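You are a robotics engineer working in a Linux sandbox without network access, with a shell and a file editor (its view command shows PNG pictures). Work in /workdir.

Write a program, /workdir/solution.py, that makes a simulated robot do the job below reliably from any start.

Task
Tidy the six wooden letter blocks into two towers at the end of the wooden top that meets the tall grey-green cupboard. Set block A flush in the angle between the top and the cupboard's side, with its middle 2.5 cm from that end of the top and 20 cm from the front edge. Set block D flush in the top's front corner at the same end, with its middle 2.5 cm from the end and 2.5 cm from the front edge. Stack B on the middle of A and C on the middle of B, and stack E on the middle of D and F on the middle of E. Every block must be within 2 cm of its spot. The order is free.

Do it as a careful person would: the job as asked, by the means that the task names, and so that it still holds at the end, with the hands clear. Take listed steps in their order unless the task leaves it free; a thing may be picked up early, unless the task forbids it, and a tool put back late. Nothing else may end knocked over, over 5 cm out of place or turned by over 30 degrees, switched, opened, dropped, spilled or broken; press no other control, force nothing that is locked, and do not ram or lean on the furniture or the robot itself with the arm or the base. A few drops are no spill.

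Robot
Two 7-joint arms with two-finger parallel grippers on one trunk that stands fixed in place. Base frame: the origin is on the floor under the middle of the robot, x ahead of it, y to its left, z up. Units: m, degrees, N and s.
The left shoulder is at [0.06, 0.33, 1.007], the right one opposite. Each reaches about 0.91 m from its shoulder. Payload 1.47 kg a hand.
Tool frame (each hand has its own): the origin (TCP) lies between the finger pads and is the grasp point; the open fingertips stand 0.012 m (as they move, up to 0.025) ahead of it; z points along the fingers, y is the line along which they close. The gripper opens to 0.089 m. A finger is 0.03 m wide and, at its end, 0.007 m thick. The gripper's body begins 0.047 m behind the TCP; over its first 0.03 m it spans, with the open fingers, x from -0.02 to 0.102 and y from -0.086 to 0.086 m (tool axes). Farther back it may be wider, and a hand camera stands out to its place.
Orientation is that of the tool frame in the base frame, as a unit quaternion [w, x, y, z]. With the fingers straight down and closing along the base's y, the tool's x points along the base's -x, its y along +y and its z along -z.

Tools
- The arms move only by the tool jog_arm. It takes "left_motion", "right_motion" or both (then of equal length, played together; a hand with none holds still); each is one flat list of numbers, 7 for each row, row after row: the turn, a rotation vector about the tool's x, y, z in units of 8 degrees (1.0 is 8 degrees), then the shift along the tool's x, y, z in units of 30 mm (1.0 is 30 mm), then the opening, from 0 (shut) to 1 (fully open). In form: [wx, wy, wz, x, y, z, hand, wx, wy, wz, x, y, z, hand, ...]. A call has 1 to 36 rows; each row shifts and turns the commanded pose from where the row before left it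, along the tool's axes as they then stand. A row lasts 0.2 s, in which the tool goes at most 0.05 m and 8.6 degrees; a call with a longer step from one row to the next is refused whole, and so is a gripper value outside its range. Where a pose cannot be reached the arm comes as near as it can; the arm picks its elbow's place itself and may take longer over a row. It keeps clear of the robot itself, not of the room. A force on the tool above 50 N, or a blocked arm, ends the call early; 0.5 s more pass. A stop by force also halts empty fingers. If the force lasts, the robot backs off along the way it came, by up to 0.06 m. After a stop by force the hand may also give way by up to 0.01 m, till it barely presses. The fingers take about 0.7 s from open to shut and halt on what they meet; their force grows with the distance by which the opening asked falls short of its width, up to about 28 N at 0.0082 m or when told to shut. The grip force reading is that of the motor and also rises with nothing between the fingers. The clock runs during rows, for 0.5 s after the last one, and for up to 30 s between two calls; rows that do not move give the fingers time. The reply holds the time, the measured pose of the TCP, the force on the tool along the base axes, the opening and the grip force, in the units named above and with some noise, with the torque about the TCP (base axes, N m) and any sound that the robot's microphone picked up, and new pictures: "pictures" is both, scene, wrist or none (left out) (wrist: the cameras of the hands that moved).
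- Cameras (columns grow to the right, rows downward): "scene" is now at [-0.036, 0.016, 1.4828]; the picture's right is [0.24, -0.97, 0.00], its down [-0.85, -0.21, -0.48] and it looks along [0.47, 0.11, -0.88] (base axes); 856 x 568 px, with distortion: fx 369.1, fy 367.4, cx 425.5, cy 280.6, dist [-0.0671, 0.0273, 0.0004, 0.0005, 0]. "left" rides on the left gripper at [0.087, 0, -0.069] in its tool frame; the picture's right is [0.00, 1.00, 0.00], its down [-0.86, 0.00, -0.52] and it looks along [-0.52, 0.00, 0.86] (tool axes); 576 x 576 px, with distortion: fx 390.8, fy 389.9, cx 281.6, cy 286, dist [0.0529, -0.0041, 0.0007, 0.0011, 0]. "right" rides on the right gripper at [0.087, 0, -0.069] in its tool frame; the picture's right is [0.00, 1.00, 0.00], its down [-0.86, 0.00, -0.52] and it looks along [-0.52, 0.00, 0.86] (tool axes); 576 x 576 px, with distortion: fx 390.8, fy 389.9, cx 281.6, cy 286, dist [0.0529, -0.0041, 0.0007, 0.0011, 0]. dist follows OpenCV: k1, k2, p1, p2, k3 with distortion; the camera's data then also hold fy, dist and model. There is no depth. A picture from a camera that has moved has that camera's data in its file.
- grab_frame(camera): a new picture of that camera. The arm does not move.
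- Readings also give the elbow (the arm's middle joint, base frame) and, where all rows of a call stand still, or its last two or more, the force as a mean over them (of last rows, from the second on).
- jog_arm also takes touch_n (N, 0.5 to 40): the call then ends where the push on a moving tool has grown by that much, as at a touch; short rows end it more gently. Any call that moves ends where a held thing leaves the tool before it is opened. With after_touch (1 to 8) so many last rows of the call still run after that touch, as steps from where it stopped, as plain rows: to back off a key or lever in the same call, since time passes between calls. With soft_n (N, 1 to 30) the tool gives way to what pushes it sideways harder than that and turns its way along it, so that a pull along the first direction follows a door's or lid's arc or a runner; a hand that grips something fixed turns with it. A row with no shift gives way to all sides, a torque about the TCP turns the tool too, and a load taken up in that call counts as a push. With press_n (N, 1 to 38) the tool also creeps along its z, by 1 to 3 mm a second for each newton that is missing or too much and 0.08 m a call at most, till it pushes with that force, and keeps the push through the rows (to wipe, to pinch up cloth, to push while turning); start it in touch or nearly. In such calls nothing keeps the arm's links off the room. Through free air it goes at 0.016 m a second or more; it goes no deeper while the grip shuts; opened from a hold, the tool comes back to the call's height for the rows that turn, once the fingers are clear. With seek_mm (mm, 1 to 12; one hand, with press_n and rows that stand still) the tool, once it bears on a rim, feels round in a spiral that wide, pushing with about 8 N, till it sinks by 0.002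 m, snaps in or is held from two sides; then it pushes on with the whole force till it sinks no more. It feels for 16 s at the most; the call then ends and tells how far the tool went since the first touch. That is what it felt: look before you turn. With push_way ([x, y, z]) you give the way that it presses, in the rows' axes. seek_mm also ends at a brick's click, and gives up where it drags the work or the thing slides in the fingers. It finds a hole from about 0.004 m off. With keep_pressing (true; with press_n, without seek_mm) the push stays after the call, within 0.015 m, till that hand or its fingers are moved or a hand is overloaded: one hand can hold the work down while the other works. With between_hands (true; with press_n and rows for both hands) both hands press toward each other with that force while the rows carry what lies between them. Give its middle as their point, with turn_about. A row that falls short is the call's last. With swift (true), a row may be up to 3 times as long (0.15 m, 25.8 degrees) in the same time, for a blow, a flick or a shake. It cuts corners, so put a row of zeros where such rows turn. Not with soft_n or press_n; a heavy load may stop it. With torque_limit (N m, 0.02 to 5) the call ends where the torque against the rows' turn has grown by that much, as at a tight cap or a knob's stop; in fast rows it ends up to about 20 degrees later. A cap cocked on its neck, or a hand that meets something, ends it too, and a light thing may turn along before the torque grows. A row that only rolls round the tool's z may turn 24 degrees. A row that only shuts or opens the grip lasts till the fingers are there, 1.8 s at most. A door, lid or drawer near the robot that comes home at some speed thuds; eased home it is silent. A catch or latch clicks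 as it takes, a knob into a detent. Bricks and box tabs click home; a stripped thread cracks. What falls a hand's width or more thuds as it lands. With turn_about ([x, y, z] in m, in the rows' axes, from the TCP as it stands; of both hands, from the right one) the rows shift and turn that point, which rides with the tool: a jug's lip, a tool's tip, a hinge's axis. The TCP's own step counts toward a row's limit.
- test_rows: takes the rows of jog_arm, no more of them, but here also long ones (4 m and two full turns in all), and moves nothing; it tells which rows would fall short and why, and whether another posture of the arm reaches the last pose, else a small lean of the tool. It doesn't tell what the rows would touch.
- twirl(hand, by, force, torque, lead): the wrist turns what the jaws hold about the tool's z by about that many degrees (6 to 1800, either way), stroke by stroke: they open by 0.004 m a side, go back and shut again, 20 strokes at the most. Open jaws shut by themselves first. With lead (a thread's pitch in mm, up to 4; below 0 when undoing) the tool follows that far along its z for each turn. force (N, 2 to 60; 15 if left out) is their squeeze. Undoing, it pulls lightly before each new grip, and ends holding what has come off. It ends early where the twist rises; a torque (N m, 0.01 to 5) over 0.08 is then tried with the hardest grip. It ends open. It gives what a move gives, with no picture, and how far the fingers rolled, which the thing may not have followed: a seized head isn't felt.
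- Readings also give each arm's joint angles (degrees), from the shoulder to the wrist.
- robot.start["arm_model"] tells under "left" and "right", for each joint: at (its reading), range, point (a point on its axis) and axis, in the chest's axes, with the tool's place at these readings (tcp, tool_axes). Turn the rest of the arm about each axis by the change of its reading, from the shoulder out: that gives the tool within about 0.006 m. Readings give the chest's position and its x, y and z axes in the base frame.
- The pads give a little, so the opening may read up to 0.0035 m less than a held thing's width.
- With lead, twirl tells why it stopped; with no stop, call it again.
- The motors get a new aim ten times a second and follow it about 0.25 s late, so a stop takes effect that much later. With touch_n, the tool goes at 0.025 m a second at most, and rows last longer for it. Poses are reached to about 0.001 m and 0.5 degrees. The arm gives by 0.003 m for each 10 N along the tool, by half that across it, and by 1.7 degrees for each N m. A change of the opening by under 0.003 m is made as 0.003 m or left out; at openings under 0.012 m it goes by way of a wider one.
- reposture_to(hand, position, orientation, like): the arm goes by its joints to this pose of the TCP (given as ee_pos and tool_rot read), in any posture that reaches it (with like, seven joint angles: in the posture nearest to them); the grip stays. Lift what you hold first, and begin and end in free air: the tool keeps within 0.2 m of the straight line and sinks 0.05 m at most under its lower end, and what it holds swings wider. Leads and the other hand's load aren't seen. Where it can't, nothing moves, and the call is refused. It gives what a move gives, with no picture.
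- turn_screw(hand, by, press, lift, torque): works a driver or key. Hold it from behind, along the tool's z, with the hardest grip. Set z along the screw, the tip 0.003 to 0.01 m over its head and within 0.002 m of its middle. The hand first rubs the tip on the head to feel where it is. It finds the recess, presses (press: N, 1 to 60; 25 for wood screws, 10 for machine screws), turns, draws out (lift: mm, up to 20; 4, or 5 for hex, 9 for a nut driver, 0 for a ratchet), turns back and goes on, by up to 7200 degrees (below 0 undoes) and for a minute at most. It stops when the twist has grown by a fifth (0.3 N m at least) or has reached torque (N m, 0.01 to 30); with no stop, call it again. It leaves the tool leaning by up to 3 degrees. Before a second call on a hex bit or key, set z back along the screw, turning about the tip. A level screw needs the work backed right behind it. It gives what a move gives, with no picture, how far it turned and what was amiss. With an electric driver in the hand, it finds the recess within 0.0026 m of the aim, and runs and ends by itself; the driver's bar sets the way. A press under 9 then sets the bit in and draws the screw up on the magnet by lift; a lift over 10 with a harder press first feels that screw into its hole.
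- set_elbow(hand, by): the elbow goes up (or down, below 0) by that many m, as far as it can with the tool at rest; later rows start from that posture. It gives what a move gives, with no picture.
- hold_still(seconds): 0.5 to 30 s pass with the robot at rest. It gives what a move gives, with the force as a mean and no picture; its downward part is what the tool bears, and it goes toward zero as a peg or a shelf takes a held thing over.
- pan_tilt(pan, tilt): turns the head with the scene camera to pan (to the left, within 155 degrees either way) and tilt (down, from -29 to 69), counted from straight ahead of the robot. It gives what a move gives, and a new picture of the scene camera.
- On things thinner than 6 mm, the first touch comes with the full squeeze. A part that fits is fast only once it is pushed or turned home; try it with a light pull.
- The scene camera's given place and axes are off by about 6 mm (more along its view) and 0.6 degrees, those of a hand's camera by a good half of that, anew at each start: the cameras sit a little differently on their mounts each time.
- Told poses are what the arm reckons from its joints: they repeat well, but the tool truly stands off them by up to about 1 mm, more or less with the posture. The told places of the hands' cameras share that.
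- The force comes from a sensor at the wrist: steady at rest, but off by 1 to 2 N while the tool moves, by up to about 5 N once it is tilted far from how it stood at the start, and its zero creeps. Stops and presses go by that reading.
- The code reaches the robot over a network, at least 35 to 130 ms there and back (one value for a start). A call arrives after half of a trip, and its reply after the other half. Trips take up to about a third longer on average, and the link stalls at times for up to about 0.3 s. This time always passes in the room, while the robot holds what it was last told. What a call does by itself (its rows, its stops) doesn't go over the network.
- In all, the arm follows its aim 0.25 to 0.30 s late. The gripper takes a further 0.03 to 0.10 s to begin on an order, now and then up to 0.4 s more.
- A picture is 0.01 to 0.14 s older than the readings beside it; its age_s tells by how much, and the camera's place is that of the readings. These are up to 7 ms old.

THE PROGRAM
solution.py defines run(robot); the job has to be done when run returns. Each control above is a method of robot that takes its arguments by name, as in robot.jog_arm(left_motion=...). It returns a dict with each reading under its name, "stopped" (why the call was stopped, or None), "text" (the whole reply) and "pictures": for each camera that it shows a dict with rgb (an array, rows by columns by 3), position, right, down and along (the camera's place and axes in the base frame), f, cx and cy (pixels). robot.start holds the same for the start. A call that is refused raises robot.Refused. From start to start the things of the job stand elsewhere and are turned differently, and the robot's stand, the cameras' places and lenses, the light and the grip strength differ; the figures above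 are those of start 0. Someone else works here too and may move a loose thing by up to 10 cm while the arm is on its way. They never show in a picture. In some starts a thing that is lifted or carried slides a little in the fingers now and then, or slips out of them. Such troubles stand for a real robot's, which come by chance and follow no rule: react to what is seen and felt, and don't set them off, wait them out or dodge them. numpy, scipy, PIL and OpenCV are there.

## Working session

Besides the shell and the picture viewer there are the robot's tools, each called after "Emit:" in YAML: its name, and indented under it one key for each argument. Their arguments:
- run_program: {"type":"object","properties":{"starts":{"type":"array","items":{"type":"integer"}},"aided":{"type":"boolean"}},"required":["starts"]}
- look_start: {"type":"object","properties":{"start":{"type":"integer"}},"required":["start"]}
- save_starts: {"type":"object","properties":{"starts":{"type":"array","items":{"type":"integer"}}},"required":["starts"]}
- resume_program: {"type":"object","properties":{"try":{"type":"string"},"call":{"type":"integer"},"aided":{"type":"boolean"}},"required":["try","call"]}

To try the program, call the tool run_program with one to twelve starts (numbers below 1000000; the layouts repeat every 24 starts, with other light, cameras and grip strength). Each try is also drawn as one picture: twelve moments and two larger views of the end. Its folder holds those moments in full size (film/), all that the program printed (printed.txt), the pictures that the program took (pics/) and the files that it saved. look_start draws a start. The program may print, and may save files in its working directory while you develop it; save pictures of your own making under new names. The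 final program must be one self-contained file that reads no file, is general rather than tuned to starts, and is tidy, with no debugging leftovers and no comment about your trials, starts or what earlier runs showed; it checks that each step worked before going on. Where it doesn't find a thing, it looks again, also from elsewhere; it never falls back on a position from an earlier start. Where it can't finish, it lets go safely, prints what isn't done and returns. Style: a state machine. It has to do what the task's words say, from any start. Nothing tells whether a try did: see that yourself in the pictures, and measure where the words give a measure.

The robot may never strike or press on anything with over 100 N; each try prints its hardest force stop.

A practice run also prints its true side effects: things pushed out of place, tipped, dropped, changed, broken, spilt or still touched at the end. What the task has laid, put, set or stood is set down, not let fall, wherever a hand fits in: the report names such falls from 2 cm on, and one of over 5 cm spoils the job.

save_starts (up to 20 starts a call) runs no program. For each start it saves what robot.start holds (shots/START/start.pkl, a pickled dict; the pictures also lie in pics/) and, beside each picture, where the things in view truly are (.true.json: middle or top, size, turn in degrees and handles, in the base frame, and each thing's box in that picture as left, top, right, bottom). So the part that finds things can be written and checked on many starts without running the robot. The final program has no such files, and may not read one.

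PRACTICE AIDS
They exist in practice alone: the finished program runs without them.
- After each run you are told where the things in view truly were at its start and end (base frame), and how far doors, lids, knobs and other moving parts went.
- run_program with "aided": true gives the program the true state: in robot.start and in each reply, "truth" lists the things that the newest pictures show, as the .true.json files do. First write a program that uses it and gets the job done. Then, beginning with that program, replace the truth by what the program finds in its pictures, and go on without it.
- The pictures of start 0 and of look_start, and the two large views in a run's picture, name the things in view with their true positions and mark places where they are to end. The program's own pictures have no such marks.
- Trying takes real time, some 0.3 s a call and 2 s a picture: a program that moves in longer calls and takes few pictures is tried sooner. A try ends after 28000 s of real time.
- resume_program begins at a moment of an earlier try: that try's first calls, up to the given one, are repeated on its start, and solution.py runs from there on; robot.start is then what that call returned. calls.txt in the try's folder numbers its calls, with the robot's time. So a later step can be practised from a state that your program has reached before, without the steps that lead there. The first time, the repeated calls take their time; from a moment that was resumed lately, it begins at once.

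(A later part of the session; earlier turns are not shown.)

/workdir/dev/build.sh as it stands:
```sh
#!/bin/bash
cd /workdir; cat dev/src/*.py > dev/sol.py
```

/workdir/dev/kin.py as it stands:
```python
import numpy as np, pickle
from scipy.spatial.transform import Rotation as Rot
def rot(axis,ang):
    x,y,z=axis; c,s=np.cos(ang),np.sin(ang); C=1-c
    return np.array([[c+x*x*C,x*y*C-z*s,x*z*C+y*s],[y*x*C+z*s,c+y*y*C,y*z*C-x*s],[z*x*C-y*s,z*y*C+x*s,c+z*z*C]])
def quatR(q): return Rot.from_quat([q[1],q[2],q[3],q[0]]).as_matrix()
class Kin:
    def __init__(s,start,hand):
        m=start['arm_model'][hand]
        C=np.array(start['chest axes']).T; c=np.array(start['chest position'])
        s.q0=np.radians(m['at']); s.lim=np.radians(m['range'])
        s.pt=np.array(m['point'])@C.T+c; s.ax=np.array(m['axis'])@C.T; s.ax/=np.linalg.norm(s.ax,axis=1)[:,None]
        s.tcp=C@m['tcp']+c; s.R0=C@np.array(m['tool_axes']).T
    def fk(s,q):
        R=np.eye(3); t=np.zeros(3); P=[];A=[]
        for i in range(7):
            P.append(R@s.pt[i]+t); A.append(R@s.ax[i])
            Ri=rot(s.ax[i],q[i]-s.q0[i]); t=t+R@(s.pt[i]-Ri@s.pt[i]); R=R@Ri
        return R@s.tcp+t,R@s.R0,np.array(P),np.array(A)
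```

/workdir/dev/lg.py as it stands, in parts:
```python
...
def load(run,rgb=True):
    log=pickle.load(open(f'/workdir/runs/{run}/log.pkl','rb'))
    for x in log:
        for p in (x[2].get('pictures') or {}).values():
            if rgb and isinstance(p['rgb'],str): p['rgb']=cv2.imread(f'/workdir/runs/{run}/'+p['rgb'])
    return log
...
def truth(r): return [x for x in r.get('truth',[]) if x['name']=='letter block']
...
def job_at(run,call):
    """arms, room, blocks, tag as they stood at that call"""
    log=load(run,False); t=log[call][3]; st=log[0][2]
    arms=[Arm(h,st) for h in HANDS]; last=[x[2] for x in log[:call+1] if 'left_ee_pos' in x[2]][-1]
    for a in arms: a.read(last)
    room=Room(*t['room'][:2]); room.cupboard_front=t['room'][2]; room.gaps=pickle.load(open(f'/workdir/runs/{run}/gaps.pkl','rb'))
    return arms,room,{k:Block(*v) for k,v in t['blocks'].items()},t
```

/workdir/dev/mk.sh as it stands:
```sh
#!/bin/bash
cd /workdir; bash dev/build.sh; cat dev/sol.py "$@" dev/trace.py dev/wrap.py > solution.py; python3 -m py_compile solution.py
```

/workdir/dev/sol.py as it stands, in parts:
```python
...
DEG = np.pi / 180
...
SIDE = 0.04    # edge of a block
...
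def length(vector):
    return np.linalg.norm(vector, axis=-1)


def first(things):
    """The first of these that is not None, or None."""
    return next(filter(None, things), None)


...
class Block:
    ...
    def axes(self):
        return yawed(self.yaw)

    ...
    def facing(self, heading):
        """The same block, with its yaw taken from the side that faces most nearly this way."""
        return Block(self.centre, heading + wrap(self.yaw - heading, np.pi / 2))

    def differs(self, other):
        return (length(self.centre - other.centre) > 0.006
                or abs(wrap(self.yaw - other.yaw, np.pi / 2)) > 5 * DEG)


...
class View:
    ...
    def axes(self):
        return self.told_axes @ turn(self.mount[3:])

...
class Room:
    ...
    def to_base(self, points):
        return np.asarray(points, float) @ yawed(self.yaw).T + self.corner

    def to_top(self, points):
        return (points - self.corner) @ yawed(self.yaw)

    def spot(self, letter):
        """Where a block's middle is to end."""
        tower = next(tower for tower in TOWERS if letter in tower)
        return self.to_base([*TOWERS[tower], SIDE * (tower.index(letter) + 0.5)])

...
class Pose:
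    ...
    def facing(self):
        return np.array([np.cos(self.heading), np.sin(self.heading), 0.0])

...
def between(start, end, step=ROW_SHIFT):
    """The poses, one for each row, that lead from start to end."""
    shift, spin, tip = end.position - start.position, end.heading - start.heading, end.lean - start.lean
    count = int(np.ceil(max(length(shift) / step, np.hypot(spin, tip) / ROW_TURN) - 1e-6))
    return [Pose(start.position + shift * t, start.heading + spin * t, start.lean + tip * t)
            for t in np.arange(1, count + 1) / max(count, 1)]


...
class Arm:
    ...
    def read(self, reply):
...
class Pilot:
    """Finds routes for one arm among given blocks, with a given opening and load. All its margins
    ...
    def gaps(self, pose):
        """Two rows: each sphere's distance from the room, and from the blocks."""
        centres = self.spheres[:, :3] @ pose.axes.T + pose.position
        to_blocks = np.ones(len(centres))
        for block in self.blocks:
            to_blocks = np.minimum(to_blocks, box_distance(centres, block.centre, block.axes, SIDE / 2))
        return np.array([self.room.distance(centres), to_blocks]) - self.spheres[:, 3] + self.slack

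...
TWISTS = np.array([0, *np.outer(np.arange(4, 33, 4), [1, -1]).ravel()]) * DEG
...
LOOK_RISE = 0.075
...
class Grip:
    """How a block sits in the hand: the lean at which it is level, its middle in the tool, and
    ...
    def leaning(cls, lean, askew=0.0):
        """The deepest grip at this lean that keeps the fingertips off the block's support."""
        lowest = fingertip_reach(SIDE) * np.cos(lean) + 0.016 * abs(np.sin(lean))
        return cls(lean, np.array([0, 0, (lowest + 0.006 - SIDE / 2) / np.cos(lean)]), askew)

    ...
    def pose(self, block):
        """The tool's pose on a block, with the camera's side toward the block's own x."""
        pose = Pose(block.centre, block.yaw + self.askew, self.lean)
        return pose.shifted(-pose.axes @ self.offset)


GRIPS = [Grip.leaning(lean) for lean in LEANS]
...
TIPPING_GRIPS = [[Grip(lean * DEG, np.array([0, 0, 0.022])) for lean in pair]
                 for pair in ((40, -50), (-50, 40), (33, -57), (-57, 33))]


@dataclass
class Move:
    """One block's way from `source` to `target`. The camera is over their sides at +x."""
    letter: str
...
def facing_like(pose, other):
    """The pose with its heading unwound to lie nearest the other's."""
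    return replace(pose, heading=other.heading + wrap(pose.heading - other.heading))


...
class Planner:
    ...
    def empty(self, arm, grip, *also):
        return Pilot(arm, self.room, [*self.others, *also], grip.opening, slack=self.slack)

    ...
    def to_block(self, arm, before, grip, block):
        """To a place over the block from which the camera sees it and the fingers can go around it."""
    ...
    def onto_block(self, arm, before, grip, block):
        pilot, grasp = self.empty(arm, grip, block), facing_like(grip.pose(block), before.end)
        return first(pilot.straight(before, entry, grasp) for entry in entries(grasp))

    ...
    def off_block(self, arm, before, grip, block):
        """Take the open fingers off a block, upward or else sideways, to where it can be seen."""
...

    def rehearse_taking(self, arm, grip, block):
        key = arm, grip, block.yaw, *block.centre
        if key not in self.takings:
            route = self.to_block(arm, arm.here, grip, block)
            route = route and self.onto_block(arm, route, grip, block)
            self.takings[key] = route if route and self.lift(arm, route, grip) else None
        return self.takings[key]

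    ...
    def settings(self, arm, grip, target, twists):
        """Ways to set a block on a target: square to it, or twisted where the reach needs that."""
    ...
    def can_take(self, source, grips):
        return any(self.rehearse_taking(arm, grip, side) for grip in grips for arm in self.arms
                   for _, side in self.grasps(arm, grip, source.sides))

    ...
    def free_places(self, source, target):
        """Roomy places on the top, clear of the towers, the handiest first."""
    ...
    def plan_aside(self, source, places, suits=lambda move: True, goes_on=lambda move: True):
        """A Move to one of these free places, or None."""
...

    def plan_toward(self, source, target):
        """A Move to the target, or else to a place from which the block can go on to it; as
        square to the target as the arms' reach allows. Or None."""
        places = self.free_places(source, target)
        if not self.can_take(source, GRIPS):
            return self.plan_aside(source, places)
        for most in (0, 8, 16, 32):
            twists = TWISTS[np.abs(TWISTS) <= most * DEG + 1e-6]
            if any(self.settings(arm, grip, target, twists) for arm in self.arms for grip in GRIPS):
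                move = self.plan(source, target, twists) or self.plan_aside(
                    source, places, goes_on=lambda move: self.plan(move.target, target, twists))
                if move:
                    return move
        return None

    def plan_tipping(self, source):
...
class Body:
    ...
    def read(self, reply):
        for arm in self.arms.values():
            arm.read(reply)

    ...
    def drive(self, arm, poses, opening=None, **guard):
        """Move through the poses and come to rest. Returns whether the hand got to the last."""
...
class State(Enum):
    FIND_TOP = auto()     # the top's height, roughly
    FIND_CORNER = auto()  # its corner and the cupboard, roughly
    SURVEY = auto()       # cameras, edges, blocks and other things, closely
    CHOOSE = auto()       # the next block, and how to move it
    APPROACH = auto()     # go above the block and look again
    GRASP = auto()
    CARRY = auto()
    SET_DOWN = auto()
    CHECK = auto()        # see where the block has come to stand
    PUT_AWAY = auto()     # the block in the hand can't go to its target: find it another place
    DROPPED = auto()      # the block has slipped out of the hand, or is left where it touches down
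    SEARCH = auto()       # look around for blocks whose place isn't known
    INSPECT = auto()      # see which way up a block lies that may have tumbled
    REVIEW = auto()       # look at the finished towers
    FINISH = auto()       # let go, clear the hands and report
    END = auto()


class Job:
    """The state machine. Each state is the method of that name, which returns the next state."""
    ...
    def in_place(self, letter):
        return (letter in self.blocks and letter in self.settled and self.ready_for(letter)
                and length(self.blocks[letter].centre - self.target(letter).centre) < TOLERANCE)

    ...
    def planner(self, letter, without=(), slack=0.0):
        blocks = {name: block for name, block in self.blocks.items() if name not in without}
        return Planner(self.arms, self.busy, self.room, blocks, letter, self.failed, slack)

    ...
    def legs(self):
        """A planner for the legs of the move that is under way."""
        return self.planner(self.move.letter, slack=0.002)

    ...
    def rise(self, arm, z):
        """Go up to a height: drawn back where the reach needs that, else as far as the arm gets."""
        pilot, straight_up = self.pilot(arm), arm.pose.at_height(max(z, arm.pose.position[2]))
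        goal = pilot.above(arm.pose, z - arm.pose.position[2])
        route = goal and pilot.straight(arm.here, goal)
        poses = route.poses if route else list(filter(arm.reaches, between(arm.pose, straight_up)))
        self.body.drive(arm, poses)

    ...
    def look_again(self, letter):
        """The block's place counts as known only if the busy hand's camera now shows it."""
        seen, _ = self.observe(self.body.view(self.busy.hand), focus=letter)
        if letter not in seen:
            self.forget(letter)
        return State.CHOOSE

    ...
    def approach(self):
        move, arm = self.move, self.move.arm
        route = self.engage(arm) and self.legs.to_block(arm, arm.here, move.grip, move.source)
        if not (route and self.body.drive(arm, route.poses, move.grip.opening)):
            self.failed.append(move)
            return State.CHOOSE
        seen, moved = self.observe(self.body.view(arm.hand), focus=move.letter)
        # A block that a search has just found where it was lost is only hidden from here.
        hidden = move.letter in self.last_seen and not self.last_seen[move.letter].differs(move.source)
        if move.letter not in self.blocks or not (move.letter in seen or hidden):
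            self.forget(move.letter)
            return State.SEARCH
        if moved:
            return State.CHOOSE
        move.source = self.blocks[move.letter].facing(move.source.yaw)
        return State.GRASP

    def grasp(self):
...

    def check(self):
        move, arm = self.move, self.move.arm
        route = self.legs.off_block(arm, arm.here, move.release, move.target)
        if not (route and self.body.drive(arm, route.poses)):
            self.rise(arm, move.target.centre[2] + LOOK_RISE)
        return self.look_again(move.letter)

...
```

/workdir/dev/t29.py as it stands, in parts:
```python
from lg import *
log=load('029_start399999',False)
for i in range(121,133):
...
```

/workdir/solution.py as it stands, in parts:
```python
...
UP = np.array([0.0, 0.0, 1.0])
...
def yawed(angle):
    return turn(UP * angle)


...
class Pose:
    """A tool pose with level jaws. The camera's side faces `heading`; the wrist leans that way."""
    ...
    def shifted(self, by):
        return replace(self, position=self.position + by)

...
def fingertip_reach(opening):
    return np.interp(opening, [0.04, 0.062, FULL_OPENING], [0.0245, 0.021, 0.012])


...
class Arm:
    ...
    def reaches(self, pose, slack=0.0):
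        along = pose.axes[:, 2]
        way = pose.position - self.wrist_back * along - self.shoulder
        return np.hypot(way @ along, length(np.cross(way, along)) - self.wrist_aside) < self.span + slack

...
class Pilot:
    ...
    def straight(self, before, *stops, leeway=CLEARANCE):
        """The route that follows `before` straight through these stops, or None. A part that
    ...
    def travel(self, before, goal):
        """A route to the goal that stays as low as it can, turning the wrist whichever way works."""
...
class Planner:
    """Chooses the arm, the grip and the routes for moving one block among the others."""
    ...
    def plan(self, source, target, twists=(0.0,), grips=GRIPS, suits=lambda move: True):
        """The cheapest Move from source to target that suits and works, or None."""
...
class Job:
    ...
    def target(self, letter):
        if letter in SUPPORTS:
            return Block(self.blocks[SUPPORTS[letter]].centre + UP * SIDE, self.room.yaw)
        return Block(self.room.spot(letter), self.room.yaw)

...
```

```bash
cd /workdir && cat runs/025_start75/printed.txt | head -60; cat > dev/t30.py <<'E'
import sys; sys.path.insert(0,'/workdir/dev')
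from lg import *
run='025_start75'
log=load(run,False)
for i,(n,k,r,t) in enumerate(log):
    if t and t['move'] and t['move'][0]=='A' and t['state'] in('set_down','check') and 'right_ee_pos' in r:
        h=t['move'][1]
        print(i,n,t['state'],h,r[h+'_ee_pos'],r[h+'_joint angles'],r[h+'_wrist_force'],[ (x['centre'],x['yaw']) for x in truth(r) if x['centre'][1]<-.15])
        last=i
arms,room,blocks,t=job_at(run,last)
print(room.corner,room.yaw/DEG,room.cupboard_front,room.spot('A'))
for a in arms: print(a.hand,a.shoulder,a.span,a.wrist_back,a.wrist_aside)
def short(arm,pose):
    along=pose.axes[:,2]; way=pose.position-arm.wrist_back*along-arm.shoulder
    return np.hypot(way@along,length(np.cross(way,along))-arm.wrist_aside)-arm.span
for arm in arms:
  for tw in (0,4,8,12,16):
    row=[]
    for lean in (20,26,33,40,50,58,66,75):
        g=Grip.leaning(lean*DEG) if lean<=40 else Grip(lean*DEG,np.array([0,0,.027]))
        b=Block(room.spot('A'),room.yaw+(90+tw)*DEG); p=g.pose(b)
        pil=Pilot(arm,room,[],g.opening)
        row.append('%d:%+.0f/%.0f'%(lean,1000*short(arm,p),1000*pil.gaps(p).min()))
    print(arm.hand,tw,*row)
E
python3 dev/t30.py
```

```text
room [ 0.5566 -0.2712  0.8507] 0.08 0.071 ABCDEF
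   [41 untwist l [-72, -10, 89]>[-1, -10, 22] 2s]
41 A:l l-38 h0>-22 [ 0.746 -0.141  0.871]
51 A:r l40 h159>106 
64 B:r l26 h180>-180 [ 0.746 -0.111  0.871]
   [77 untwist r [-50, 8, 89]>[41, -9, -6] 3s]
77 B:r l40 h180>110 
88 C:r l0 h104>90 [ 0.686 -0.141  0.871]
98 C:r l40 h179>110 
109 D:r l26 h-180>-180 
119 E:r l-38 h0>0 
   [133 untwist r [108, 1, -74]>[34, -10, 0] 2s]
133 F:r l13 h-165>-180 
Both towers stand.
cpu 105
47 jog_arm set_down left [0.7357, -0.1366, 0.8925] [32.8, 56.1, 5.0, 59.9, -24.7, 28.6, 30.1] [0.0, 0.4, -0.1] []
48 jog_arm set_down left [0.7361, -0.1367, 0.8859] [32.9, 56.7, 4.7, 60.0, -24.7, 28.0, 30.4] [0.5, 0.3, 1.0] []
49 jog_arm set_down left [0.7361, -0.1367, 0.8859] [32.9, 56.7, 4.7, 60.0, -24.7, 28.0, 30.4] [0.3, 0.4, 0.4] []
50 jog_arm check left [0.7366, -0.1368, 0.9605] [32.5, 52.6, 6.8, 55.2, -22.4, 36.8, 26.5] [0.1, 0.2, 0.5] []
60 jog_arm set_down right [0.7527, -0.2333, 0.8928] [9.6, 57.7, 23.6, 51.7, -59.6, 85.5, -70.2] [0.3, 0.2, 0.2] [([0.756, -0.246, 0.877], 16.0)]
61 jog_arm set_down right [0.7528, -0.2331, 0.8856] [9.6, 58.1, 23.4, 52.0, -59.6, 85.0, -69.7] [0.4, 0.3, 1.2] [([0.756, -0.246, 0.87], 16.0)]
62 jog_arm set_down right [0.7528, -0.2331, 0.8856] [9.6, 58.1, 23.4, 52.0, -59.6, 85.0, -69.7] [0.2, 0.3, 0.7] [([0.756, -0.246, 0.87], 16.0)]
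63 jog_arm check right [0.7525, -0.2331, 0.9608] [12.2, 56.2, 22.6, 43.2, -57.9, 91.9, -76.8] [0.3, 0.2, 0.3] [([0.756, -0.246, 0.87], 16.0)]
[ 0.5566 -0.2712  0.8507] 0.08097750326623238 0.0714286549430768 [ 0.7565 -0.2459  0.8707]
left [0.06   0.3299 1.007 ] 0.636851283779702 0.24680447000071512 0.07594209537151206
right [ 0.0602 -0.3301  1.007 ] 0.6368729519106835 0.2468536000085759 0.07601193622537299
left 0 20:+144/1 26:+129/10 33:+113/8 40:+98/-11 50:+79/-36 58:+70/-33 66:+63/-45 75:+60/-65
left 4 20:+139/0 26:+123/8 33:+105/8 40:+89/-10 50:+68/-30 58:+58/-27 66:+50/-45 75:+47/-65
left 8 20:+135/-1 26:+117/5 33:+98/7 40:+81/-7 50:+58/-22 58:+47/-26 66:+39/-45 75:+35/-65
left 12 20:+130/-1 26:+111/3 33:+91/5 40:+73/-3 50:+49/-13 58:+37/-26 66:+28/-45 75:+24/-65
left 16 20:+127/-2 26:+107/1 33:+85/3 40:+66/3 50:+41/-6 58:+28/-26 66:+19/-45 75:+14/-65
right 0 20:+15/1 26:+21/10 33:+28/8 40:+35/-11 50:+48/-36 58:+57/-33 66:+66/-45 75:+76/-65
right 4 20:+9/0 26:+13/8 33:+18/8 40:+23/-10 50:+34/-30 58:+41/-27 66:+48/-45 75:+57/-65
right 8 20:+2/-1 26:+4/5 33:+7/7 40:+11/-7 50:+19/-22 58:+24/-26 66:+31/-45 75:+38/-65
right 12 20:-4/-1 26:-4/3 33:-3/5 40:-2/-3 50:+3/-13 58:+8/-26 66:+13/-45 75:+19/-65
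right 16 20:-11/-2 26:-12/1 33:-14/3 40:-14/3 50:-12/-6 58:-9/-26 66:-5/-45 75:+1/-65
```

```bash
cd /workdir && cp solution.py dev/final_v1.py && cp -r dev/src dev/src_v1 && cat > dev/t31.py <<'E'
import sys,time; sys.path.insert(0,'/workdir/dev')
from lg import *
run='025_start75'
arms,room,blocks,t=job_at(run,56)
P=Planner(arms,arms[1],room,blocks,'A',[])
for d in (0.01,0.02,0.03,0.04,0.05,0.06):
    tg=Block(room.spot('A')-yawed(room.yaw)[:,0]*d,room.yaw)
    t0=time.time(); m=P.plan(blocks['A'],tg)
    print(d, m and (m.arm.hand,round(m.grip.lean/DEG),round(m.source.yaw/DEG),round(m.target.yaw/DEG)),round(time.time()-t0,1))
arms,room,blocks,t=job_at(run,63)
arm=arms[1]
for w in (0.0,0.02,0.04,0.06,0.089):
  for lean in (20,26,33,40,50):
    tip=fingertip_reach(w)
    pose=Pose(room.spot('A')-yawed(room.yaw)[:,0]*(0.02+0.007+w/2),room.yaw+np.pi/2,lean*DEG)
    low=tip*np.cos(pose.lean)+.016*np.sin(pose.lean)
    pose=pose.shifted(UP*(low+.006-.02)+pose.facing*(tip-.012)*np.sin(pose.lean))
    pil=Pilot(arm,room,[b for k,b in blocks.items() if k!='A'],w)
    r=pil.travel(arm.here,pose.shifted(UP*.05-yawed(room.yaw)[:,0]*.05))
    r2=r and pil.straight(r,pose.shifted(-yawed(room.yaw)[:,0]*.05),pose)
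    print(w,lean,arm.reaches(pose),round(pil.gaps(pose).min()*1000),bool(r),bool(r2))
E
python3 dev/t31.py; ls runs/025_start75/film; cat dev/shape.py | head -30
```

```text
0.01 None 0.0
0.02 None 0.0
0.03 None 0.3
0.04 ('right', 33, 159, 90) 0.3
0.05 ('right', 33, 159, 90) 0.2
0.06 ('right', 33, 159, 90) 0.2
0.0 20 True 0 False False
0.0 26 True 7 True False
0.0 33 False 7 True False
0.0 40 False 4 True False
0.0 50 False -14 True False
0.02 20 True 0 False False
0.02 26 True 7 True False
0.02 33 True 7 True True
0.02 40 True 7 True True
0.02 50 False -9 True False
0.04 20 True 0 False False
0.04 26 True 7 True False
0.04 33 True 7 True True
0.04 40 True 7 True True
0.04 50 False -9 True False
0.06 20 True -1 False False
0.06 26 True 7 True False
0.06 33 True 7 True True
0.06 40 True 7 True True
0.06 50 True -12 True False
0.089 20 True -4 False False
0.089 26 True 6 True False
0.089 33 True 7 True True
0.089 40 True 3 True True
0.089 50 True -17 True False
00_0s.png
01_13s.png
02_23s.png
03_54s.png
04_88s.png
05_105s.png
06_128s.png
07_182s.png
08_239s.png
09_302s.png
10_359s.png
11_403s.png
import sys; sys.path.insert(0,'dev')
from kin import *; from mont import *
np.set_printoptions(precision=3,suppress=True,linewidth=200)
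def project(c,P):
    d=P-c['position']; z=d@c['along']; x=d@c['right']/z; y=d@c['down']/z
    k1,k2,p1,p2,k3=c['dist']; r2=x*x+y*y; g=1+r2*(k1+r2*(k2+r2*k3))
    return np.stack([c['f']*(x*g+2*p1*x*y+p2*(r2+2*x*x))+c['cx'],c['fy']*(y*g+p1*(r2+2*y*y)+2*p2*x*y)+c['cy']],-1),z
def frames(k,q):
    "frames of link4, link5, link6, tool: origin and axes"
    p,R,P,A=k.fk(q); W=P[4]
    z5=-A[4] if A[4]@(W-P[3])<0 else A[4]
    y5=A[5]; x5=np.cross(y5,z5)
    z6=R[:,2]; x6=np.cross(y5,z6)
    y4=A[3]; x4=np.cross(y4,z5)
    return {4:(W,np.c_[x4,y4,z5]),5:(W,np.c_[x5,y5,z5]),6:(W,np.c_[x6,y5,z6]),7:(p,R)}
log=pickle.load(open('runs/005_start3/log.pkl','rb'))
k=Kin(log[0][1],'right')
V=[(r['pictures']['scene'],np.radians(r['right_joint angles'])) for t,r in log if t=='g']
def rect(c,o,a,b,ra,rb,s=2000):
    u,v=np.meshgrid(np.arange(ra[0],ra[1],1/s),np.arange(rb[0],rb[1],1/s))
    px,z=project(c,o+u[...,None]*a+v[...,None]*b)
    im=cv2.remap(c['rgb'][...,::-1],px[...,0].astype('f'),px[...,1].astype('f'),cv2.INTER_CUBIC)
    im=(255*(im/255.)**1.8).astype(np.uint8)
    for t in np.arange(-30,30,2):
        x=int((t/100-ra[0])*s); y=int((t/100-rb[0])*s)
        col=(0,0,255) if t==0 else (255,160,0)
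        o2=im.copy(); cv2.line(o2,(x,0),(x,2000),col,1); cv2.line(o2,(0,y),(2000,y),col,1); im=cv2.addWeighted(im,.6,o2,.4,0)
        cv2.putText(im,str(t),(x,12),0,.4,(0,255,0)); cv2.putText(im,str(t),(0,y),0,.4,(0,255,0))
    return im
if __name__=='__main__':
```

```bash
cd /workdir && python3 - <<'E'
import cv2,numpy as np
a=cv2.imread('shots/3/pics/000_scene.png'); b=cv2.imread('runs/025_start75/f064_right.png')[...,::-1]
c=cv2.imread('shots/0/pics/000_scene.png')
g=lambda x:(255*(x/255.)**.55).astype(np.uint8)
A=cv2.resize(g(a[60:300,0:560]),None,fx=2.4,fy=2.4,interpolation=cv2.INTER_CUBIC)
B=cv2.resize(g(b),(576,576)); C=cv2.resize(g(c[0:400,250:783]),(768,576))
cv2.imwrite('dev/m1.png',np.vstack([A,np.hstack([B,C])]))
E
```

```text
(no output)
```

View /workdir/dev/m1.png

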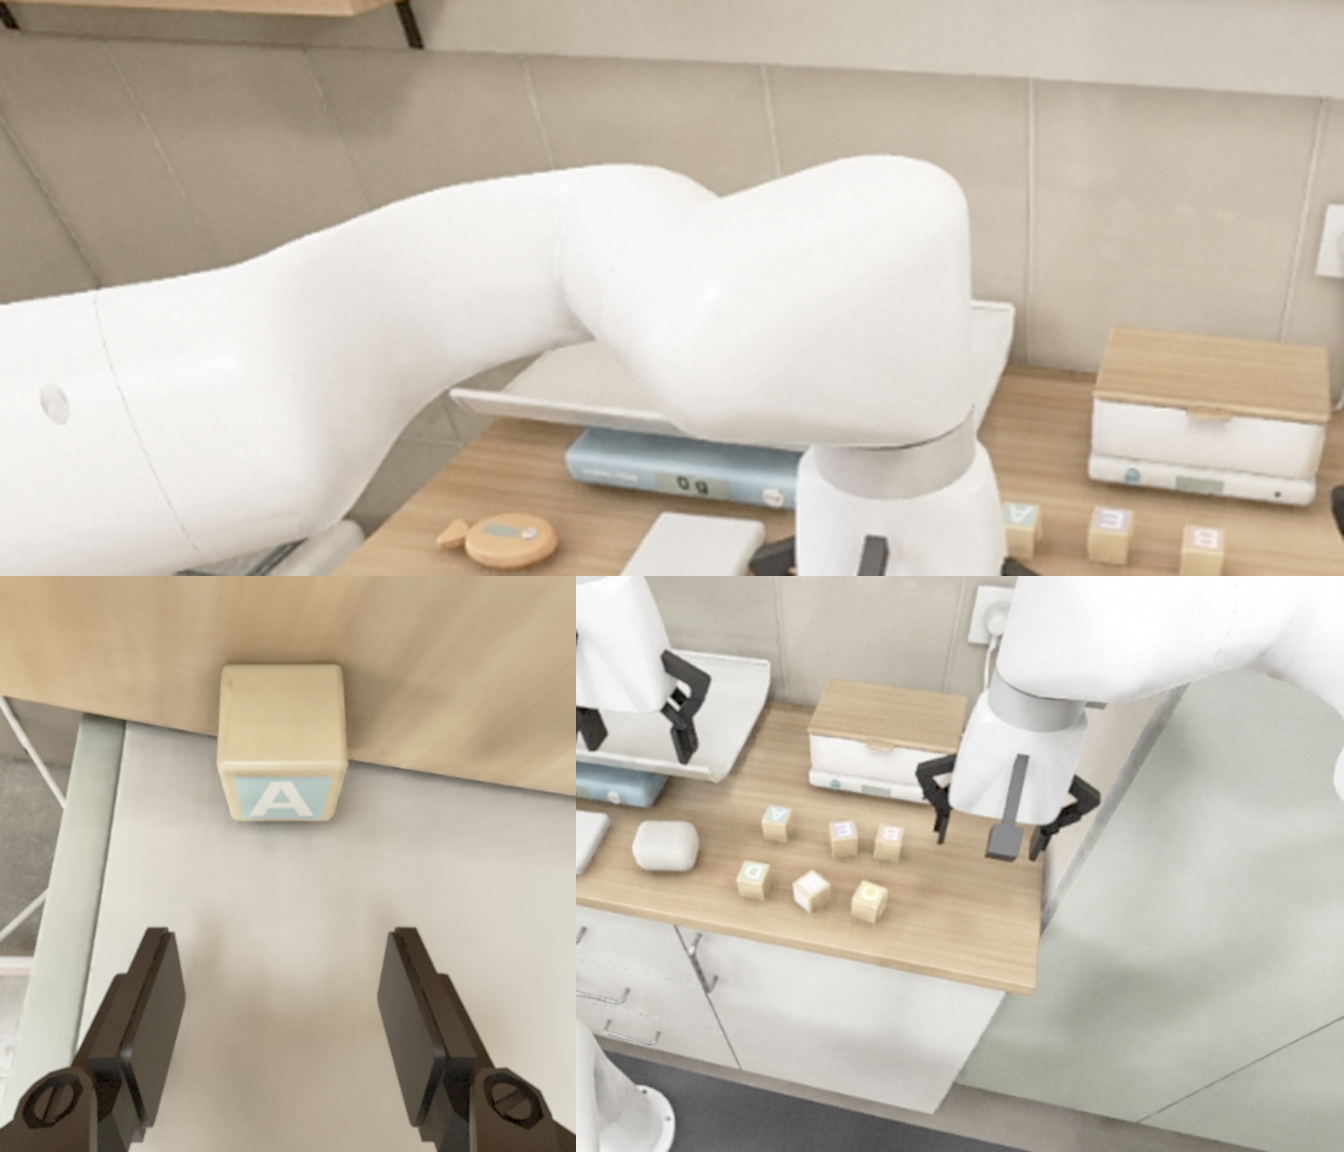

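```bash
cd /workdir && cat > dev/e4.py <<'E'
def sub(path, old, new):
    s=open(path).read(); assert s.count(old)==1,(path,old,s.count(old)); open(path,'w').write(s.replace(old,new))
import glob
def where(text):
    f=[p for p in sorted(glob.glob('/workdir/dev/src/*.py')) if text in open(p).read()]; assert len(f)==1,(text,f); return f[0]
def rep(old,new): sub(where(old),old,new)

rep('''                 for pair in ((40, -50), (-50, 40), (33, -57), (-57, 33))]
''','''                 for pair in ((40, -50), (-50, 40), (33, -57), (-57, 33))]
# For sliding a block: it lies PUSH_GAP off the flat back of one fingertip, outside the jaws.
PUSH_GAP = 0.012
PUSH = Grip(33 * DEG, np.array([0.002, GRIPS[0].opening / 2 + 0.007 + PUSH_GAP + SIDE / 2, 0.033]))
RUN_UPS = (0.03, 0.04, 0.05, 0.06)  # how far before its target a block is set down to be slid there
''')
rep('''    def rehearse_taking(self, arm, grip, block):
''','''    def slide(self, arm, before, source, target):
        """Down beside the block, on until it stands on the target, and back off it."""
        route = self.onto_block(arm, before, PUSH, source)
        end = facing_like(PUSH.pose(target), before.end)
        return route and self.empty(arm, PUSH).straight(
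            before, *route.poses, end.shifted(end.axes[:, 1] * PUSH_GAP), end)

    def rehearse_taking(self, arm, grip, block):
''')
rep('''    def plan_toward(self, source, target):
        """A Move to the target, or else to a place from which the block can go on to it; as
        square to the target as the arms' reach allows. Or None."""
        places = self.free_places(source, target)
        if not self.can_take(source, GRIPS):
            return self.plan_aside(source, places)
        for most in (0, 8, 16, 32):
            twists = TWISTS[np.abs(TWISTS) <= most * DEG + 1e-6]
            if any(self.settings(arm, grip, target, twists) for arm in self.arms for grip in GRIPS):
                move = self.plan(source, target, twists) or self.plan_aside(
                    source, places, goes_on=lambda move: self.plan(move.target, target, twists))
                if move:
                    return move
        return None
''','''    def plan_setting(self, source, target, most_twist=0.0):
        """A Move to the target, or else to a place from which the block can go on to it; or None."""
        twists = TWISTS[np.abs(TWISTS) <= most_twist + 1e-6]
        if not any(self.settings(arm, grip, target, twists) for arm in self.arms for grip in GRIPS):
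            return None
        return self.plan(source, target, twists) or self.plan_aside(
            source, self.free_places(source, target),
            goes_on=lambda move: self.plan(move.target, target, twists))

    def plan_slide(self, source, target):
        """A Move that slides a block on the top to a target that lies just behind it, or None."""
        depth, aside, _ = (target.centre - source.centre) @ target.axes
        if not (0 < depth < max(RUN_UPS) + 0.01 and abs(aside) < 0.005
                and max(source.top, target.top) < self.room.height + 1.5 * SIDE):
            return None
        source, target = (block.facing(target.yaw + np.pi / 2) for block in (source, target))
        for arm in self.arms:
            move = Move(self.letter, arm, PUSH, source, PUSH, target)
            route = not any(map(move.like, self.failed)) and self.to_block(arm, arm.here, PUSH, source)
            route = route and self.slide(arm, route, source, target)
            if route and self.off_block(arm, route, PUSH, target):
                return move
        return None

    def plan_run_up(self, source, target):
        """A Move toward a place from which the block can be slid to the target, or None."""
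        places = (replace(target, centre=target.centre - target.axes[:, 0] * way) for way in RUN_UPS)
        return first(self.plan_slide(place, target) and self.plan_setting(source, place) for place in places)

    def plan_toward(self, source, target):
        """The next Move on the block's way to the target, which leaves it as square to the target
        as the arms' reach allows; or None."""
        move = self.plan_slide(source, target)
        if move or not self.can_take(source, GRIPS):
            return move or self.plan_aside(source, self.free_places(source, target))
        return (first(self.plan_setting(source, target, most * DEG) for most in (0, 4))
                or self.plan_run_up(source, target)
                or first(self.plan_setting(source, target, most * DEG) for most in (8, 16, 32)))
''')
rep('''    CHECK = auto()        # see''','''    SLIDE = auto()        # push the block the last way, where the arm can't hold it square
    CHECK = auto()        # see''')
rep('''        move.source = self.blocks[move.letter].facing(move.source.yaw)
        return State.GRASP
''','''        move.source = self.blocks[move.letter].facing(move.source.yaw)
        return State.SLIDE if move.grip is PUSH else State.GRASP
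''')
rep('''    def check(self):
''','''    def slide(self):
        move, arm = self.move, self.move.arm
        route = self.legs.slide(arm, arm.here, move.source, move.target)
        if route and self.body.drive(arm, route.poses, touch_n=4):
            self.blocks[move.letter] = move.target
            self.settled.add(move.letter)
            return State.CHECK
        self.failed.append(move)
        self.rise(arm, move.source.centre[2] + LOOK_RISE)
        return self.look_again(move.letter)

    def check(self):
''')
E
python3 dev/e4.py && bash dev/build.sh && cat > dev/t32.py <<'E'
import sys,time; sys.path.insert(0,'/workdir/dev')
from lg import *
for run,calls in (('025_start75',(39,51,56)),('029_start3',(105,113,117)),('022_start51',(41,49,53))):
  for c in calls:
    arms,room,blocks,t=job_at(run,c)
    if 'A' not in blocks: continue
    P=Planner(arms,arms[1],room,blocks,'A',[]); tg=Block(room.spot('A'),room.yaw)
    t0=time.time(); m=P.plan_toward(blocks['A'],tg)
    print(run,c,m and (m.arm.hand,round(m.grip.lean/DEG),round(m.source.yaw/DEG),round(m.target.yaw/DEG),room.to_top(m.target.centre)),round(time.time()-t0,1))
    P=Planner(arms,arms[1],room,blocks,'A',[])
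    print('   slides',[bool(P.plan_slide(replace(tg,centre=tg.centre-tg.axes[:,0]*d),tg)) for d in RUN_UPS])
E
python3 dev/t32.py
```

```text
025_start75 39 ('left', -38, 360, 0, array([0.16, 0.13, 0.02])) 36.6
   slides [True, True, True, True]
025_start75 51 ('right', 33, 158, 90, array([0.16 , 0.025, 0.02 ])) 34.3
   slides [True, True, True, True]
025_start75 56 ('right', 33, 159, 90, array([0.16 , 0.025, 0.02 ])) 25.9
   slides [True, True, True, True]
029_start3 105 ('left', -38, 360, 0, array([0.16, 0.13, 0.02])) 28.2
   slides [True, True, True, True]
029_start3 113 ('right', 33, 158, 90, array([0.16 , 0.025, 0.02 ])) 45.3
   slides [True, True, True, True]
029_start3 117 ('right', 33, 158, 90, array([0.16 , 0.025, 0.02 ])) 38.2
   slides [True, True, True, True]
022_start51 41 ('left', -38, 360, 0, array([0.16, 0.13, 0.02])) 28.0
   slides [True, True, True, True]
022_start51 49 ('right', 33, 158, 90, array([0.16 , 0.025, 0.02 ])) 45.2
   slides [True, True, True, True]
022_start51 53 ('right', 33, 158, 90, array([0.16 , 0.025, 0.02 ])) 36.0
   slides [True, True, True, True]
```

```bash
cd /workdir && sed -i 's/^RUN_UPS = (0.03, 0.04, 0.05, 0.06)/RUN_UPS = (0.045, 0.06)/' dev/src/*.py && bash dev/build.sh && python3 dev/t32.py | head -6 && python3 dev/mkres.py 025_start75 56 CHOOSE && cat > dev/x_slide.py <<'E'

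_choose = Job.choose
def _c(self):
    if self.in_place("A"): return State.END
    return _choose(self)
Job.choose = _c
_slide = Job.slide
def _s(self):
    move, arm = self.move, self.move.arm
    route = self.legs.slide(arm, arm.here, move.source, move.target)
    for i in range(0, len(route.poses)):
        ok = self.body.drive(arm, route.poses[i:i+1], touch_n=4)
        r = self.robot.grab_frame(camera=arm.hand)
        print(ok, arm.pose.position, [(x['centre'], x['yaw'], x['tilt']) for x in r.get('truth', []) if x['name'] == 'letter block' and x['centre'][1] < -.2])
    self.blocks[move.letter] = move.target; self.settled.add(move.letter)
    return State.CHECK
Job.slide = _s
E
bash dev/mk.sh dev/x_resume.py dev/x_slide.py
```

```text
025_start75 39 ('left', -38, 360, 0, array([0.16, 0.13, 0.02])) 0.6
   slides [True, True]
025_start75 51 ('right', 33, 158, 90, array([0.155, 0.025, 0.02 ])) 0.6
   slides [True, True]
025_start75 56 ('right', 33, 159, 90, array([0.155, 0.025, 0.02 ])) 0.3
   slides [True, True]
```

Emit:
resume_program:
  try: "025_start75"
  call: 56
  aided: true

```text
start 75: the program ran to its end; ended at 170 s after 26 calls; force stops 0; side effects: none; picture: runs/032_start75/film.png
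truly, at the start (base frame, m): letter block middle [0.75, 0.179, 0.87], turned 90.0 degrees; letter block middle [0.75, -0.001, 0.87], turned 90.0 degrees; letter block middle [0.638, 0.012, 0.87], turned 104.0 degrees; letter block middle [0.63, 0.179, 0.87], turned 90.0 degrees; letter block middle [0.76, 0.089, 0.87], turned 90.0 degrees; letter block middle [0.632, 0.075, 0.87], turned -165.0 degrees; bath thermometer power button middle [0.64, 0.645, 0.875], slid to -0.0 (shut 0.0, open 0.002); bath thermometer middle [0.64, 0.686, 0.862], turned 90.0 degrees; fresh nappy middle [0.65, 0.48, 0.861]
truly, at the end (base frame, m): letter block middle [0.759, -0.254, 0.87], turned -18.0 degrees; letter block middle [0.75, -0.001, 0.87], turned 90.0 degrees; letter block middle [0.638, 0.012, 0.87], turned 104.0 degrees; letter block middle [0.63, 0.179, 0.87], turned 90.0 degrees; letter block middle [0.76, 0.089, 0.87], turned 90.0 degrees; letter block middle [0.632, 0.075, 0.87], turned -165.0 degrees; linen cupboard door middle [0.688, -0.534, 1.07], turned to 0.0 degrees (shut 0.0, open 100.0); wipes warmer lid middle [0.939, 0.01, 0.959], turned to -0.0 degrees (shut 0.0, open 105.0); wipes warmer middle [0.938, 0.01, 0.901], turned -90.0 degrees; wipes warmer power button middle [0.861, 0.08, 0.87], slid to -0.0 (shut 0.0, open 0.002); wipes warmer cord middle [1.057, -0.106, 0.898]; wipes warmer plug middle [1.087, -0.13, 1.044], turned -90.0 degrees; fresh nappy middle [0.65, 0.48, 0.861]; folded muslin middle [0.798, -0.653, 0.933], turned -90.0 degrees; folded muslin middle [0.8, -0.655, 0.917], turned -91.0 degrees; folded muslin middle [0.8, -0.653, 0.885], turned -90.0 degrees
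truly, parts that move: bath thermometer power button slides from 0 (shut) to 2 (open) mm: -0 at the start, -0 to -0 on the way, -0 at the end; linen cupboard door turns from 0 (shut) to 100 (open) degrees: 0 at the start, 0 to 0 on the way, 0 at the end; wipes warmer power button slides from 0 (shut) to 2 (open) mm: -0 at the start, -0 to -0 on the way, -0 at the end; wipes warmer lid turns from 0 (shut) to 105 (open) degrees: -0 at the start, -0 to -0 on the way, -0 at the end; baby scale tare button slides from 0 (shut) to 2 (open) mm: -0 at the start, -0 to -0 on the way, -0 at the end; top care drawer slides from 0 (shut) to 376 (open) mm: 0 at the start, 0 to 0 on the way, 0 at the end
0 find_top>CHOOSE
0 A:r l33 h159>90 
10 A:r l33 h90>90 
12 approach>SLIDE
True [ 0.6424 -0.2284  0.9481] [([0.712, -0.247, 0.87], 0.0, 0)]
True [ 0.6429 -0.2287  0.9235] [([0.712, -0.247, 0.87], 0.0, 0)]
True [ 0.6425 -0.2282  0.8996] [([0.712, -0.247, 0.87], 0.0, 0)]
True [ 0.6708 -0.2294  0.8988] [([0.734, -0.25, 0.87], -7.0, 0)]
True [ 0.7    -0.2292  0.9009] [([0.759, -0.254, 0.87], -18.0, 0)]
True [ 0.687  -0.2297  0.8988] [([0.759, -0.254, 0.87], -18.0, 0)]
24 slide>CHECK
26 choose>END
cpu 4
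```

```bash
cd /workdir && cut -c1-60 runs/032_start75/calls.txt | sed -n 54,84p; cat > dev/x_slide.py <<'E'

_trials = [(0.000, 0.020, 0), (0.000, 0.020, 8), (0.003, 0.024, 8), (0.000, 0.020, 12)]
def _c(self):
    """put A at a run-up in the open, push it 6 cm, and print how it turned"""
    if not _trials: return State.END
    tg = Block(self.room.to_base([0.20, 0.10, SIDE / 2]), self.room.yaw)
    start = replace(tg, centre=tg.centre - tg.axes[:, 0] * 0.06)
    A = self.blocks["A"]; P = self.planner("A")
    if A.differs(start):
        self.move = P.plan(A, start)
    else:
        x, z, k = _trials.pop(0); PUSH.offset[[0, 2]] = x, z; PUSH.askew = k * DEG
        print('TRIAL', x, z, k)
        self.move = P.plan_slide(A, tg)
    return State.APPROACH if self.move else State.END
Job.choose = _c
_op = Grip.opening
Grip.opening = property(lambda g: 0.06 if g is PUSH else _op.fget(g))
def _s(self):
    move, arm = self.move, self.move.arm
    route = self.legs.onto_block(arm, arm.here, PUSH, move.source)
    self.body.drive(arm, route.poses, touch_n=4)
    for d in (0.018, 0.012, 0.012, 0.012, 0.018, -0.018):
        ok = self.body.drive(arm, between(arm.pose, arm.pose.shifted(yawed(self.room.yaw)[:, 0] * d)), touch_n=4)
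        r = self.robot.grab_frame(camera=arm.hand)
        print(ok, arm.pose.position, [(x['centre'], x['yaw'], x['tilt']) for x in r.get('truth', []) if x['name'] == 'letter block' and x['centre'][1] < -.1])
    self.blocks[move.letter] = move.target; self.settled.add(move.letter)
    return State.CHECK
Job.slide = _s
E
bash dev/mk.sh dev/x_resume.py dev/x_slide.py
```

```text
54 128.2 s jog_arm
55 134.2 s jog_arm
56 134.2 s grab_frame
57 135.7 s jog_arm
58 135.7 s grab_frame
59 140.8 s jog_arm
60 142.3 s jog_arm
61 145.8 s jog_arm
62 148.1 s jog_arm
63 150.3 s jog_arm
64 151.3 s jog_arm
65 153.1 s jog_arm
66 153.1 s grab_frame
67 155.1 s jog_arm
68 155.1 s grab_frame
69 158.0 s jog_arm
70 158.0 s grab_frame
71 160.0 s jog_arm
72 160.0 s grab_frame
73 162.0 s jog_arm
74 162.0 s grab_frame
75 164.2 s jog_arm
76 164.2 s grab_frame
77 166.3 s jog_arm
78 166.4 s grab_frame
79 167.9 s jog_arm
80 167.9 s grab_frame
81 169.6 s jog_arm
82 169.6 s grab_frame
```

Emit:
resume_program:
  try: "025_start75"
  call: 56
  aided: true

```text
start 75: the program ran to its end; ended at 152 s after 10 calls; force stops 0; side effects: none; picture: runs/033_start75/film.png
truly, at the start (base frame, m): letter block middle [0.75, 0.179, 0.87], turned 90.0 degrees; letter block middle [0.75, -0.001, 0.87], turned 90.0 degrees; letter block middle [0.638, 0.012, 0.87], turned 104.0 degrees; letter block middle [0.63, 0.179, 0.87], turned 90.0 degrees; letter block middle [0.76, 0.089, 0.87], turned 90.0 degrees; letter block middle [0.632, 0.075, 0.87], turned -165.0 degrees; bath thermometer power button middle [0.64, 0.645, 0.875], slid to -0.0 (shut 0.0, open 0.002); bath thermometer middle [0.64, 0.686, 0.862], turned 90.0 degrees; fresh nappy middle [0.65, 0.48, 0.861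]
truly, at the end (base frame, m): letter block middle [0.697, -0.171, 0.87], turned 90.0 degrees; letter block middle [0.75, -0.001, 0.87], turned 90.0 degrees; letter block middle [0.638, 0.012, 0.87], turned 104.0 degrees; letter block middle [0.63, 0.179, 0.87], turned 90.0 degrees; letter block middle [0.76, 0.089, 0.87], turned 90.0 degrees; letter block middle [0.632, 0.075, 0.87], turned -165.0 degrees; wipes warmer lid middle [0.939, 0.01, 0.959], turned to -0.0 degrees (shut 0.0, open 105.0); wipes warmer power button middle [0.861, 0.08, 0.87], slid to -0.0 (shut 0.0, open 0.002); wipes warmer middle [0.938, 0.01, 0.901], turned -90.0 degrees; linen cupboard door middle [0.688, -0.534, 1.07], turned to 0.0 degrees (shut 0.0, open 100.0); wipes warmer cord middle [1.057, -0.106, 0.898]; wipes warmer plug middle [1.087, -0.13, 1.044], turned -90.0 degrees; fresh nappy middle [0.65, 0.48, 0.861]
truly, parts that move: bath thermometer power button slides from 0 (shut) to 2 (open) mm: -0 at the start, -0 to -0 on the way, -0 at the end; wipes warmer lid turns from 0 (shut) to 105 (open) degrees: -0 at the start, -0 to -0 on the way, -0 at the end; wipes warmer power button slides from 0 (shut) to 2 (open) mm: -0 at the start, -0 to -0 on the way, -0 at the end; linen cupboard door turns from 0 (shut) to 100 (open) degrees: 0 at the start, 0 to 0 on the way, 0 at the end
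0 find_top>CHOOSE
0 A:r l26 h159>-180 [ 0.696 -0.171  0.871]
TRIAL 0.0 0.02 0
10 choose>END
cpu 3
```

```bash
cd /workdir && sed -i 's/\[0.20, 0.10, SIDE \/ 2\]/[0.15, 0.07, SIDE \/ 2]/' dev/x_slide.py && bash dev/mk.sh dev/x_resume.py dev/x_slide.py
```

```text
(no output)
```

Emit:
resume_program:
  try: "025_start75"
  call: 56
  aided: true

```text
start 75: the program crashed; ended at 187 s after 32 calls; force stops 0; side effects: none; picture: runs/034_start75/film.png
truly, at the start (base frame, m): letter block middle [0.75, 0.179, 0.87], turned 90.0 degrees; letter block middle [0.75, -0.001, 0.87], turned 90.0 degrees; letter block middle [0.638, 0.012, 0.87], turned 104.0 degrees; letter block middle [0.63, 0.179, 0.87], turned 90.0 degrees; letter block middle [0.76, 0.089, 0.87], turned 90.0 degrees; letter block middle [0.632, 0.075, 0.87], turned -165.0 degrees; bath thermometer power button middle [0.64, 0.645, 0.875], slid to -0.0 (shut 0.0, open 0.002); bath thermometer middle [0.64, 0.686, 0.862], turned 90.0 degrees; fresh nappy middle [0.65, 0.48, 0.861]
truly, at the end (base frame, m): letter block middle [0.715, -0.203, 0.87], turned 84.0 degrees; letter block middle [0.75, -0.001, 0.87], turned 90.0 degrees; letter block middle [0.638, 0.012, 0.87], turned 104.0 degrees; letter block middle [0.63, 0.179, 0.87], turned 90.0 degrees; letter block middle [0.76, 0.089, 0.87], turned 90.0 degrees; letter block middle [0.632, 0.075, 0.87], turned -165.0 degrees; folded bath towel middle [0.874, -0.431, 1.032], turned -90.0 degrees; linen cupboard door middle [0.688, -0.534, 1.07], turned to 0.0 degrees (shut 0.0, open 100.0); wipes warmer lid middle [0.939, 0.01, 0.959], turned to -0.0 degrees (shut 0.0, open 105.0); wipes warmer middle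 [0.938, 0.01, 0.901], turned -90.0 degrees; folded bath towel middle [0.877, -0.428, 0.709], turned -90.0 degrees
truly, parts that move: bath thermometer power button slides from 0 (shut) to 2 (open) mm: -0 at the start, -0 to -0 on the way, -0 at the end; wipes warmer lid turns from 0 (shut) to 105 (open) degrees: -0 at the start, -0 to -0 on the way, -0 at the end; wipes warmer power button slides from 0 (shut) to 2 (open) mm: -0 at the start, -0 to -0 on the way, -0 at the end; linen cupboard door turns from 0 (shut) to 100 (open) degrees: 0 at the start, 0 to 0 on the way, 0 at the end
0 find_top>CHOOSE
0 A:r l33 h159>-180 [ 0.646 -0.201  0.871]
TRIAL 0.0 0.02 0
10 A:l l33 h90>90 [ 0.706 -0.201  0.871]
   [13 untwist r [-40, 1, 75]>[40, -10, -5] 2s]
17 approach>SLIDE
True [ 0.5963 -0.1892  0.8874] [([0.661, -0.202, 0.87], 88.0, 0)]
True [ 0.6087 -0.1894  0.8875] [([0.673, -0.202, 0.87], 88.0, 0)]
True [ 0.6208 -0.1896  0.8872] [([0.685, -0.202, 0.87], 87.0, 0)]
True [ 0.6327 -0.1895  0.8875] [([0.697, -0.203, 0.87], 86.0, 0)]
True [ 0.6508 -0.1893  0.8874] [([0.715, -0.203, 0.87], 84.0, 0)]
True [ 0.6322 -0.1898  0.8873] [([0.715, -0.203, 0.87], 84.0, 0)]
30 slide>CHECK
cpu 6
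Traceback (most recent call last):
  File "solution.py", line 1942, in run
    try: _run(LOG)
         ~~~~^^^^^
  File "solution.py", line 1845, in run
    Job(robot).run()
    ~~~~~~~~~~~~~~^^
  File "solution.py", line 1374, in run
    state = getattr(self, state.name.lower())()
  File "solution.py", line 1901, in g
    nxt = f(self)
  File "solution.py", line 1870, in _c
    A = self.blocks["A"]; P = self.planner("A")
        ~~~~~~~~~~~^^^^^
KeyError: 'A'
```

```bash
cd /workdir && ls runs/034_start75/*.png | tail -8 && python3 - <<'E'
import cv2,numpy as np,glob
f=sorted(glob.glob('runs/034_start75/f0*_left.png'))
g=sorted(glob.glob('runs/032_start75/f0*_right.png'))
ims=[cv2.imread(p)[...,::-1] for p in (f[1],f[3],f[-1],g[-8],g[-3],g[-1])]
print(f,g)
cv2.imwrite('dev/m1.png',cv2.resize(np.vstack([np.hstack(ims[:3]),np.hstack(ims[3:])]),None,fx=.75,fy=.75))
E
```

```text
runs/034_start75/f020_left.png
runs/034_start75/f022_left.png
runs/034_start75/f024_left.png
runs/034_start75/f026_left.png
runs/034_start75/f028_left.png
runs/034_start75/f030_left.png
runs/034_start75/f032_left.png
runs/034_start75/film.png
['runs/034_start75/f017_left.png', 'runs/034_start75/f020_left.png', 'runs/034_start75/f022_left.png', 'runs/034_start75/f024_left.png', 'runs/034_start75/f026_left.png', 'runs/034_start75/f028_left.png', 'runs/034_start75/f030_left.png', 'runs/034_start75/f032_left.png'] ['runs/032_start75/f000_right.png', 'runs/032_start75/f002_right.png', 'runs/032_start75/f010_right.png', 'runs/032_start75/f012_right.png', 'runs/032_start75/f014_right.png', 'runs/032_start75/f016_right.png', 'runs/032_start75/f018_right.png', 'runs/032_start75/f020_right.png', 'runs/032_start75/f022_right.png', 'runs/032_start75/f024_right.png', 'runs/032_start75/f026_right.png']
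```

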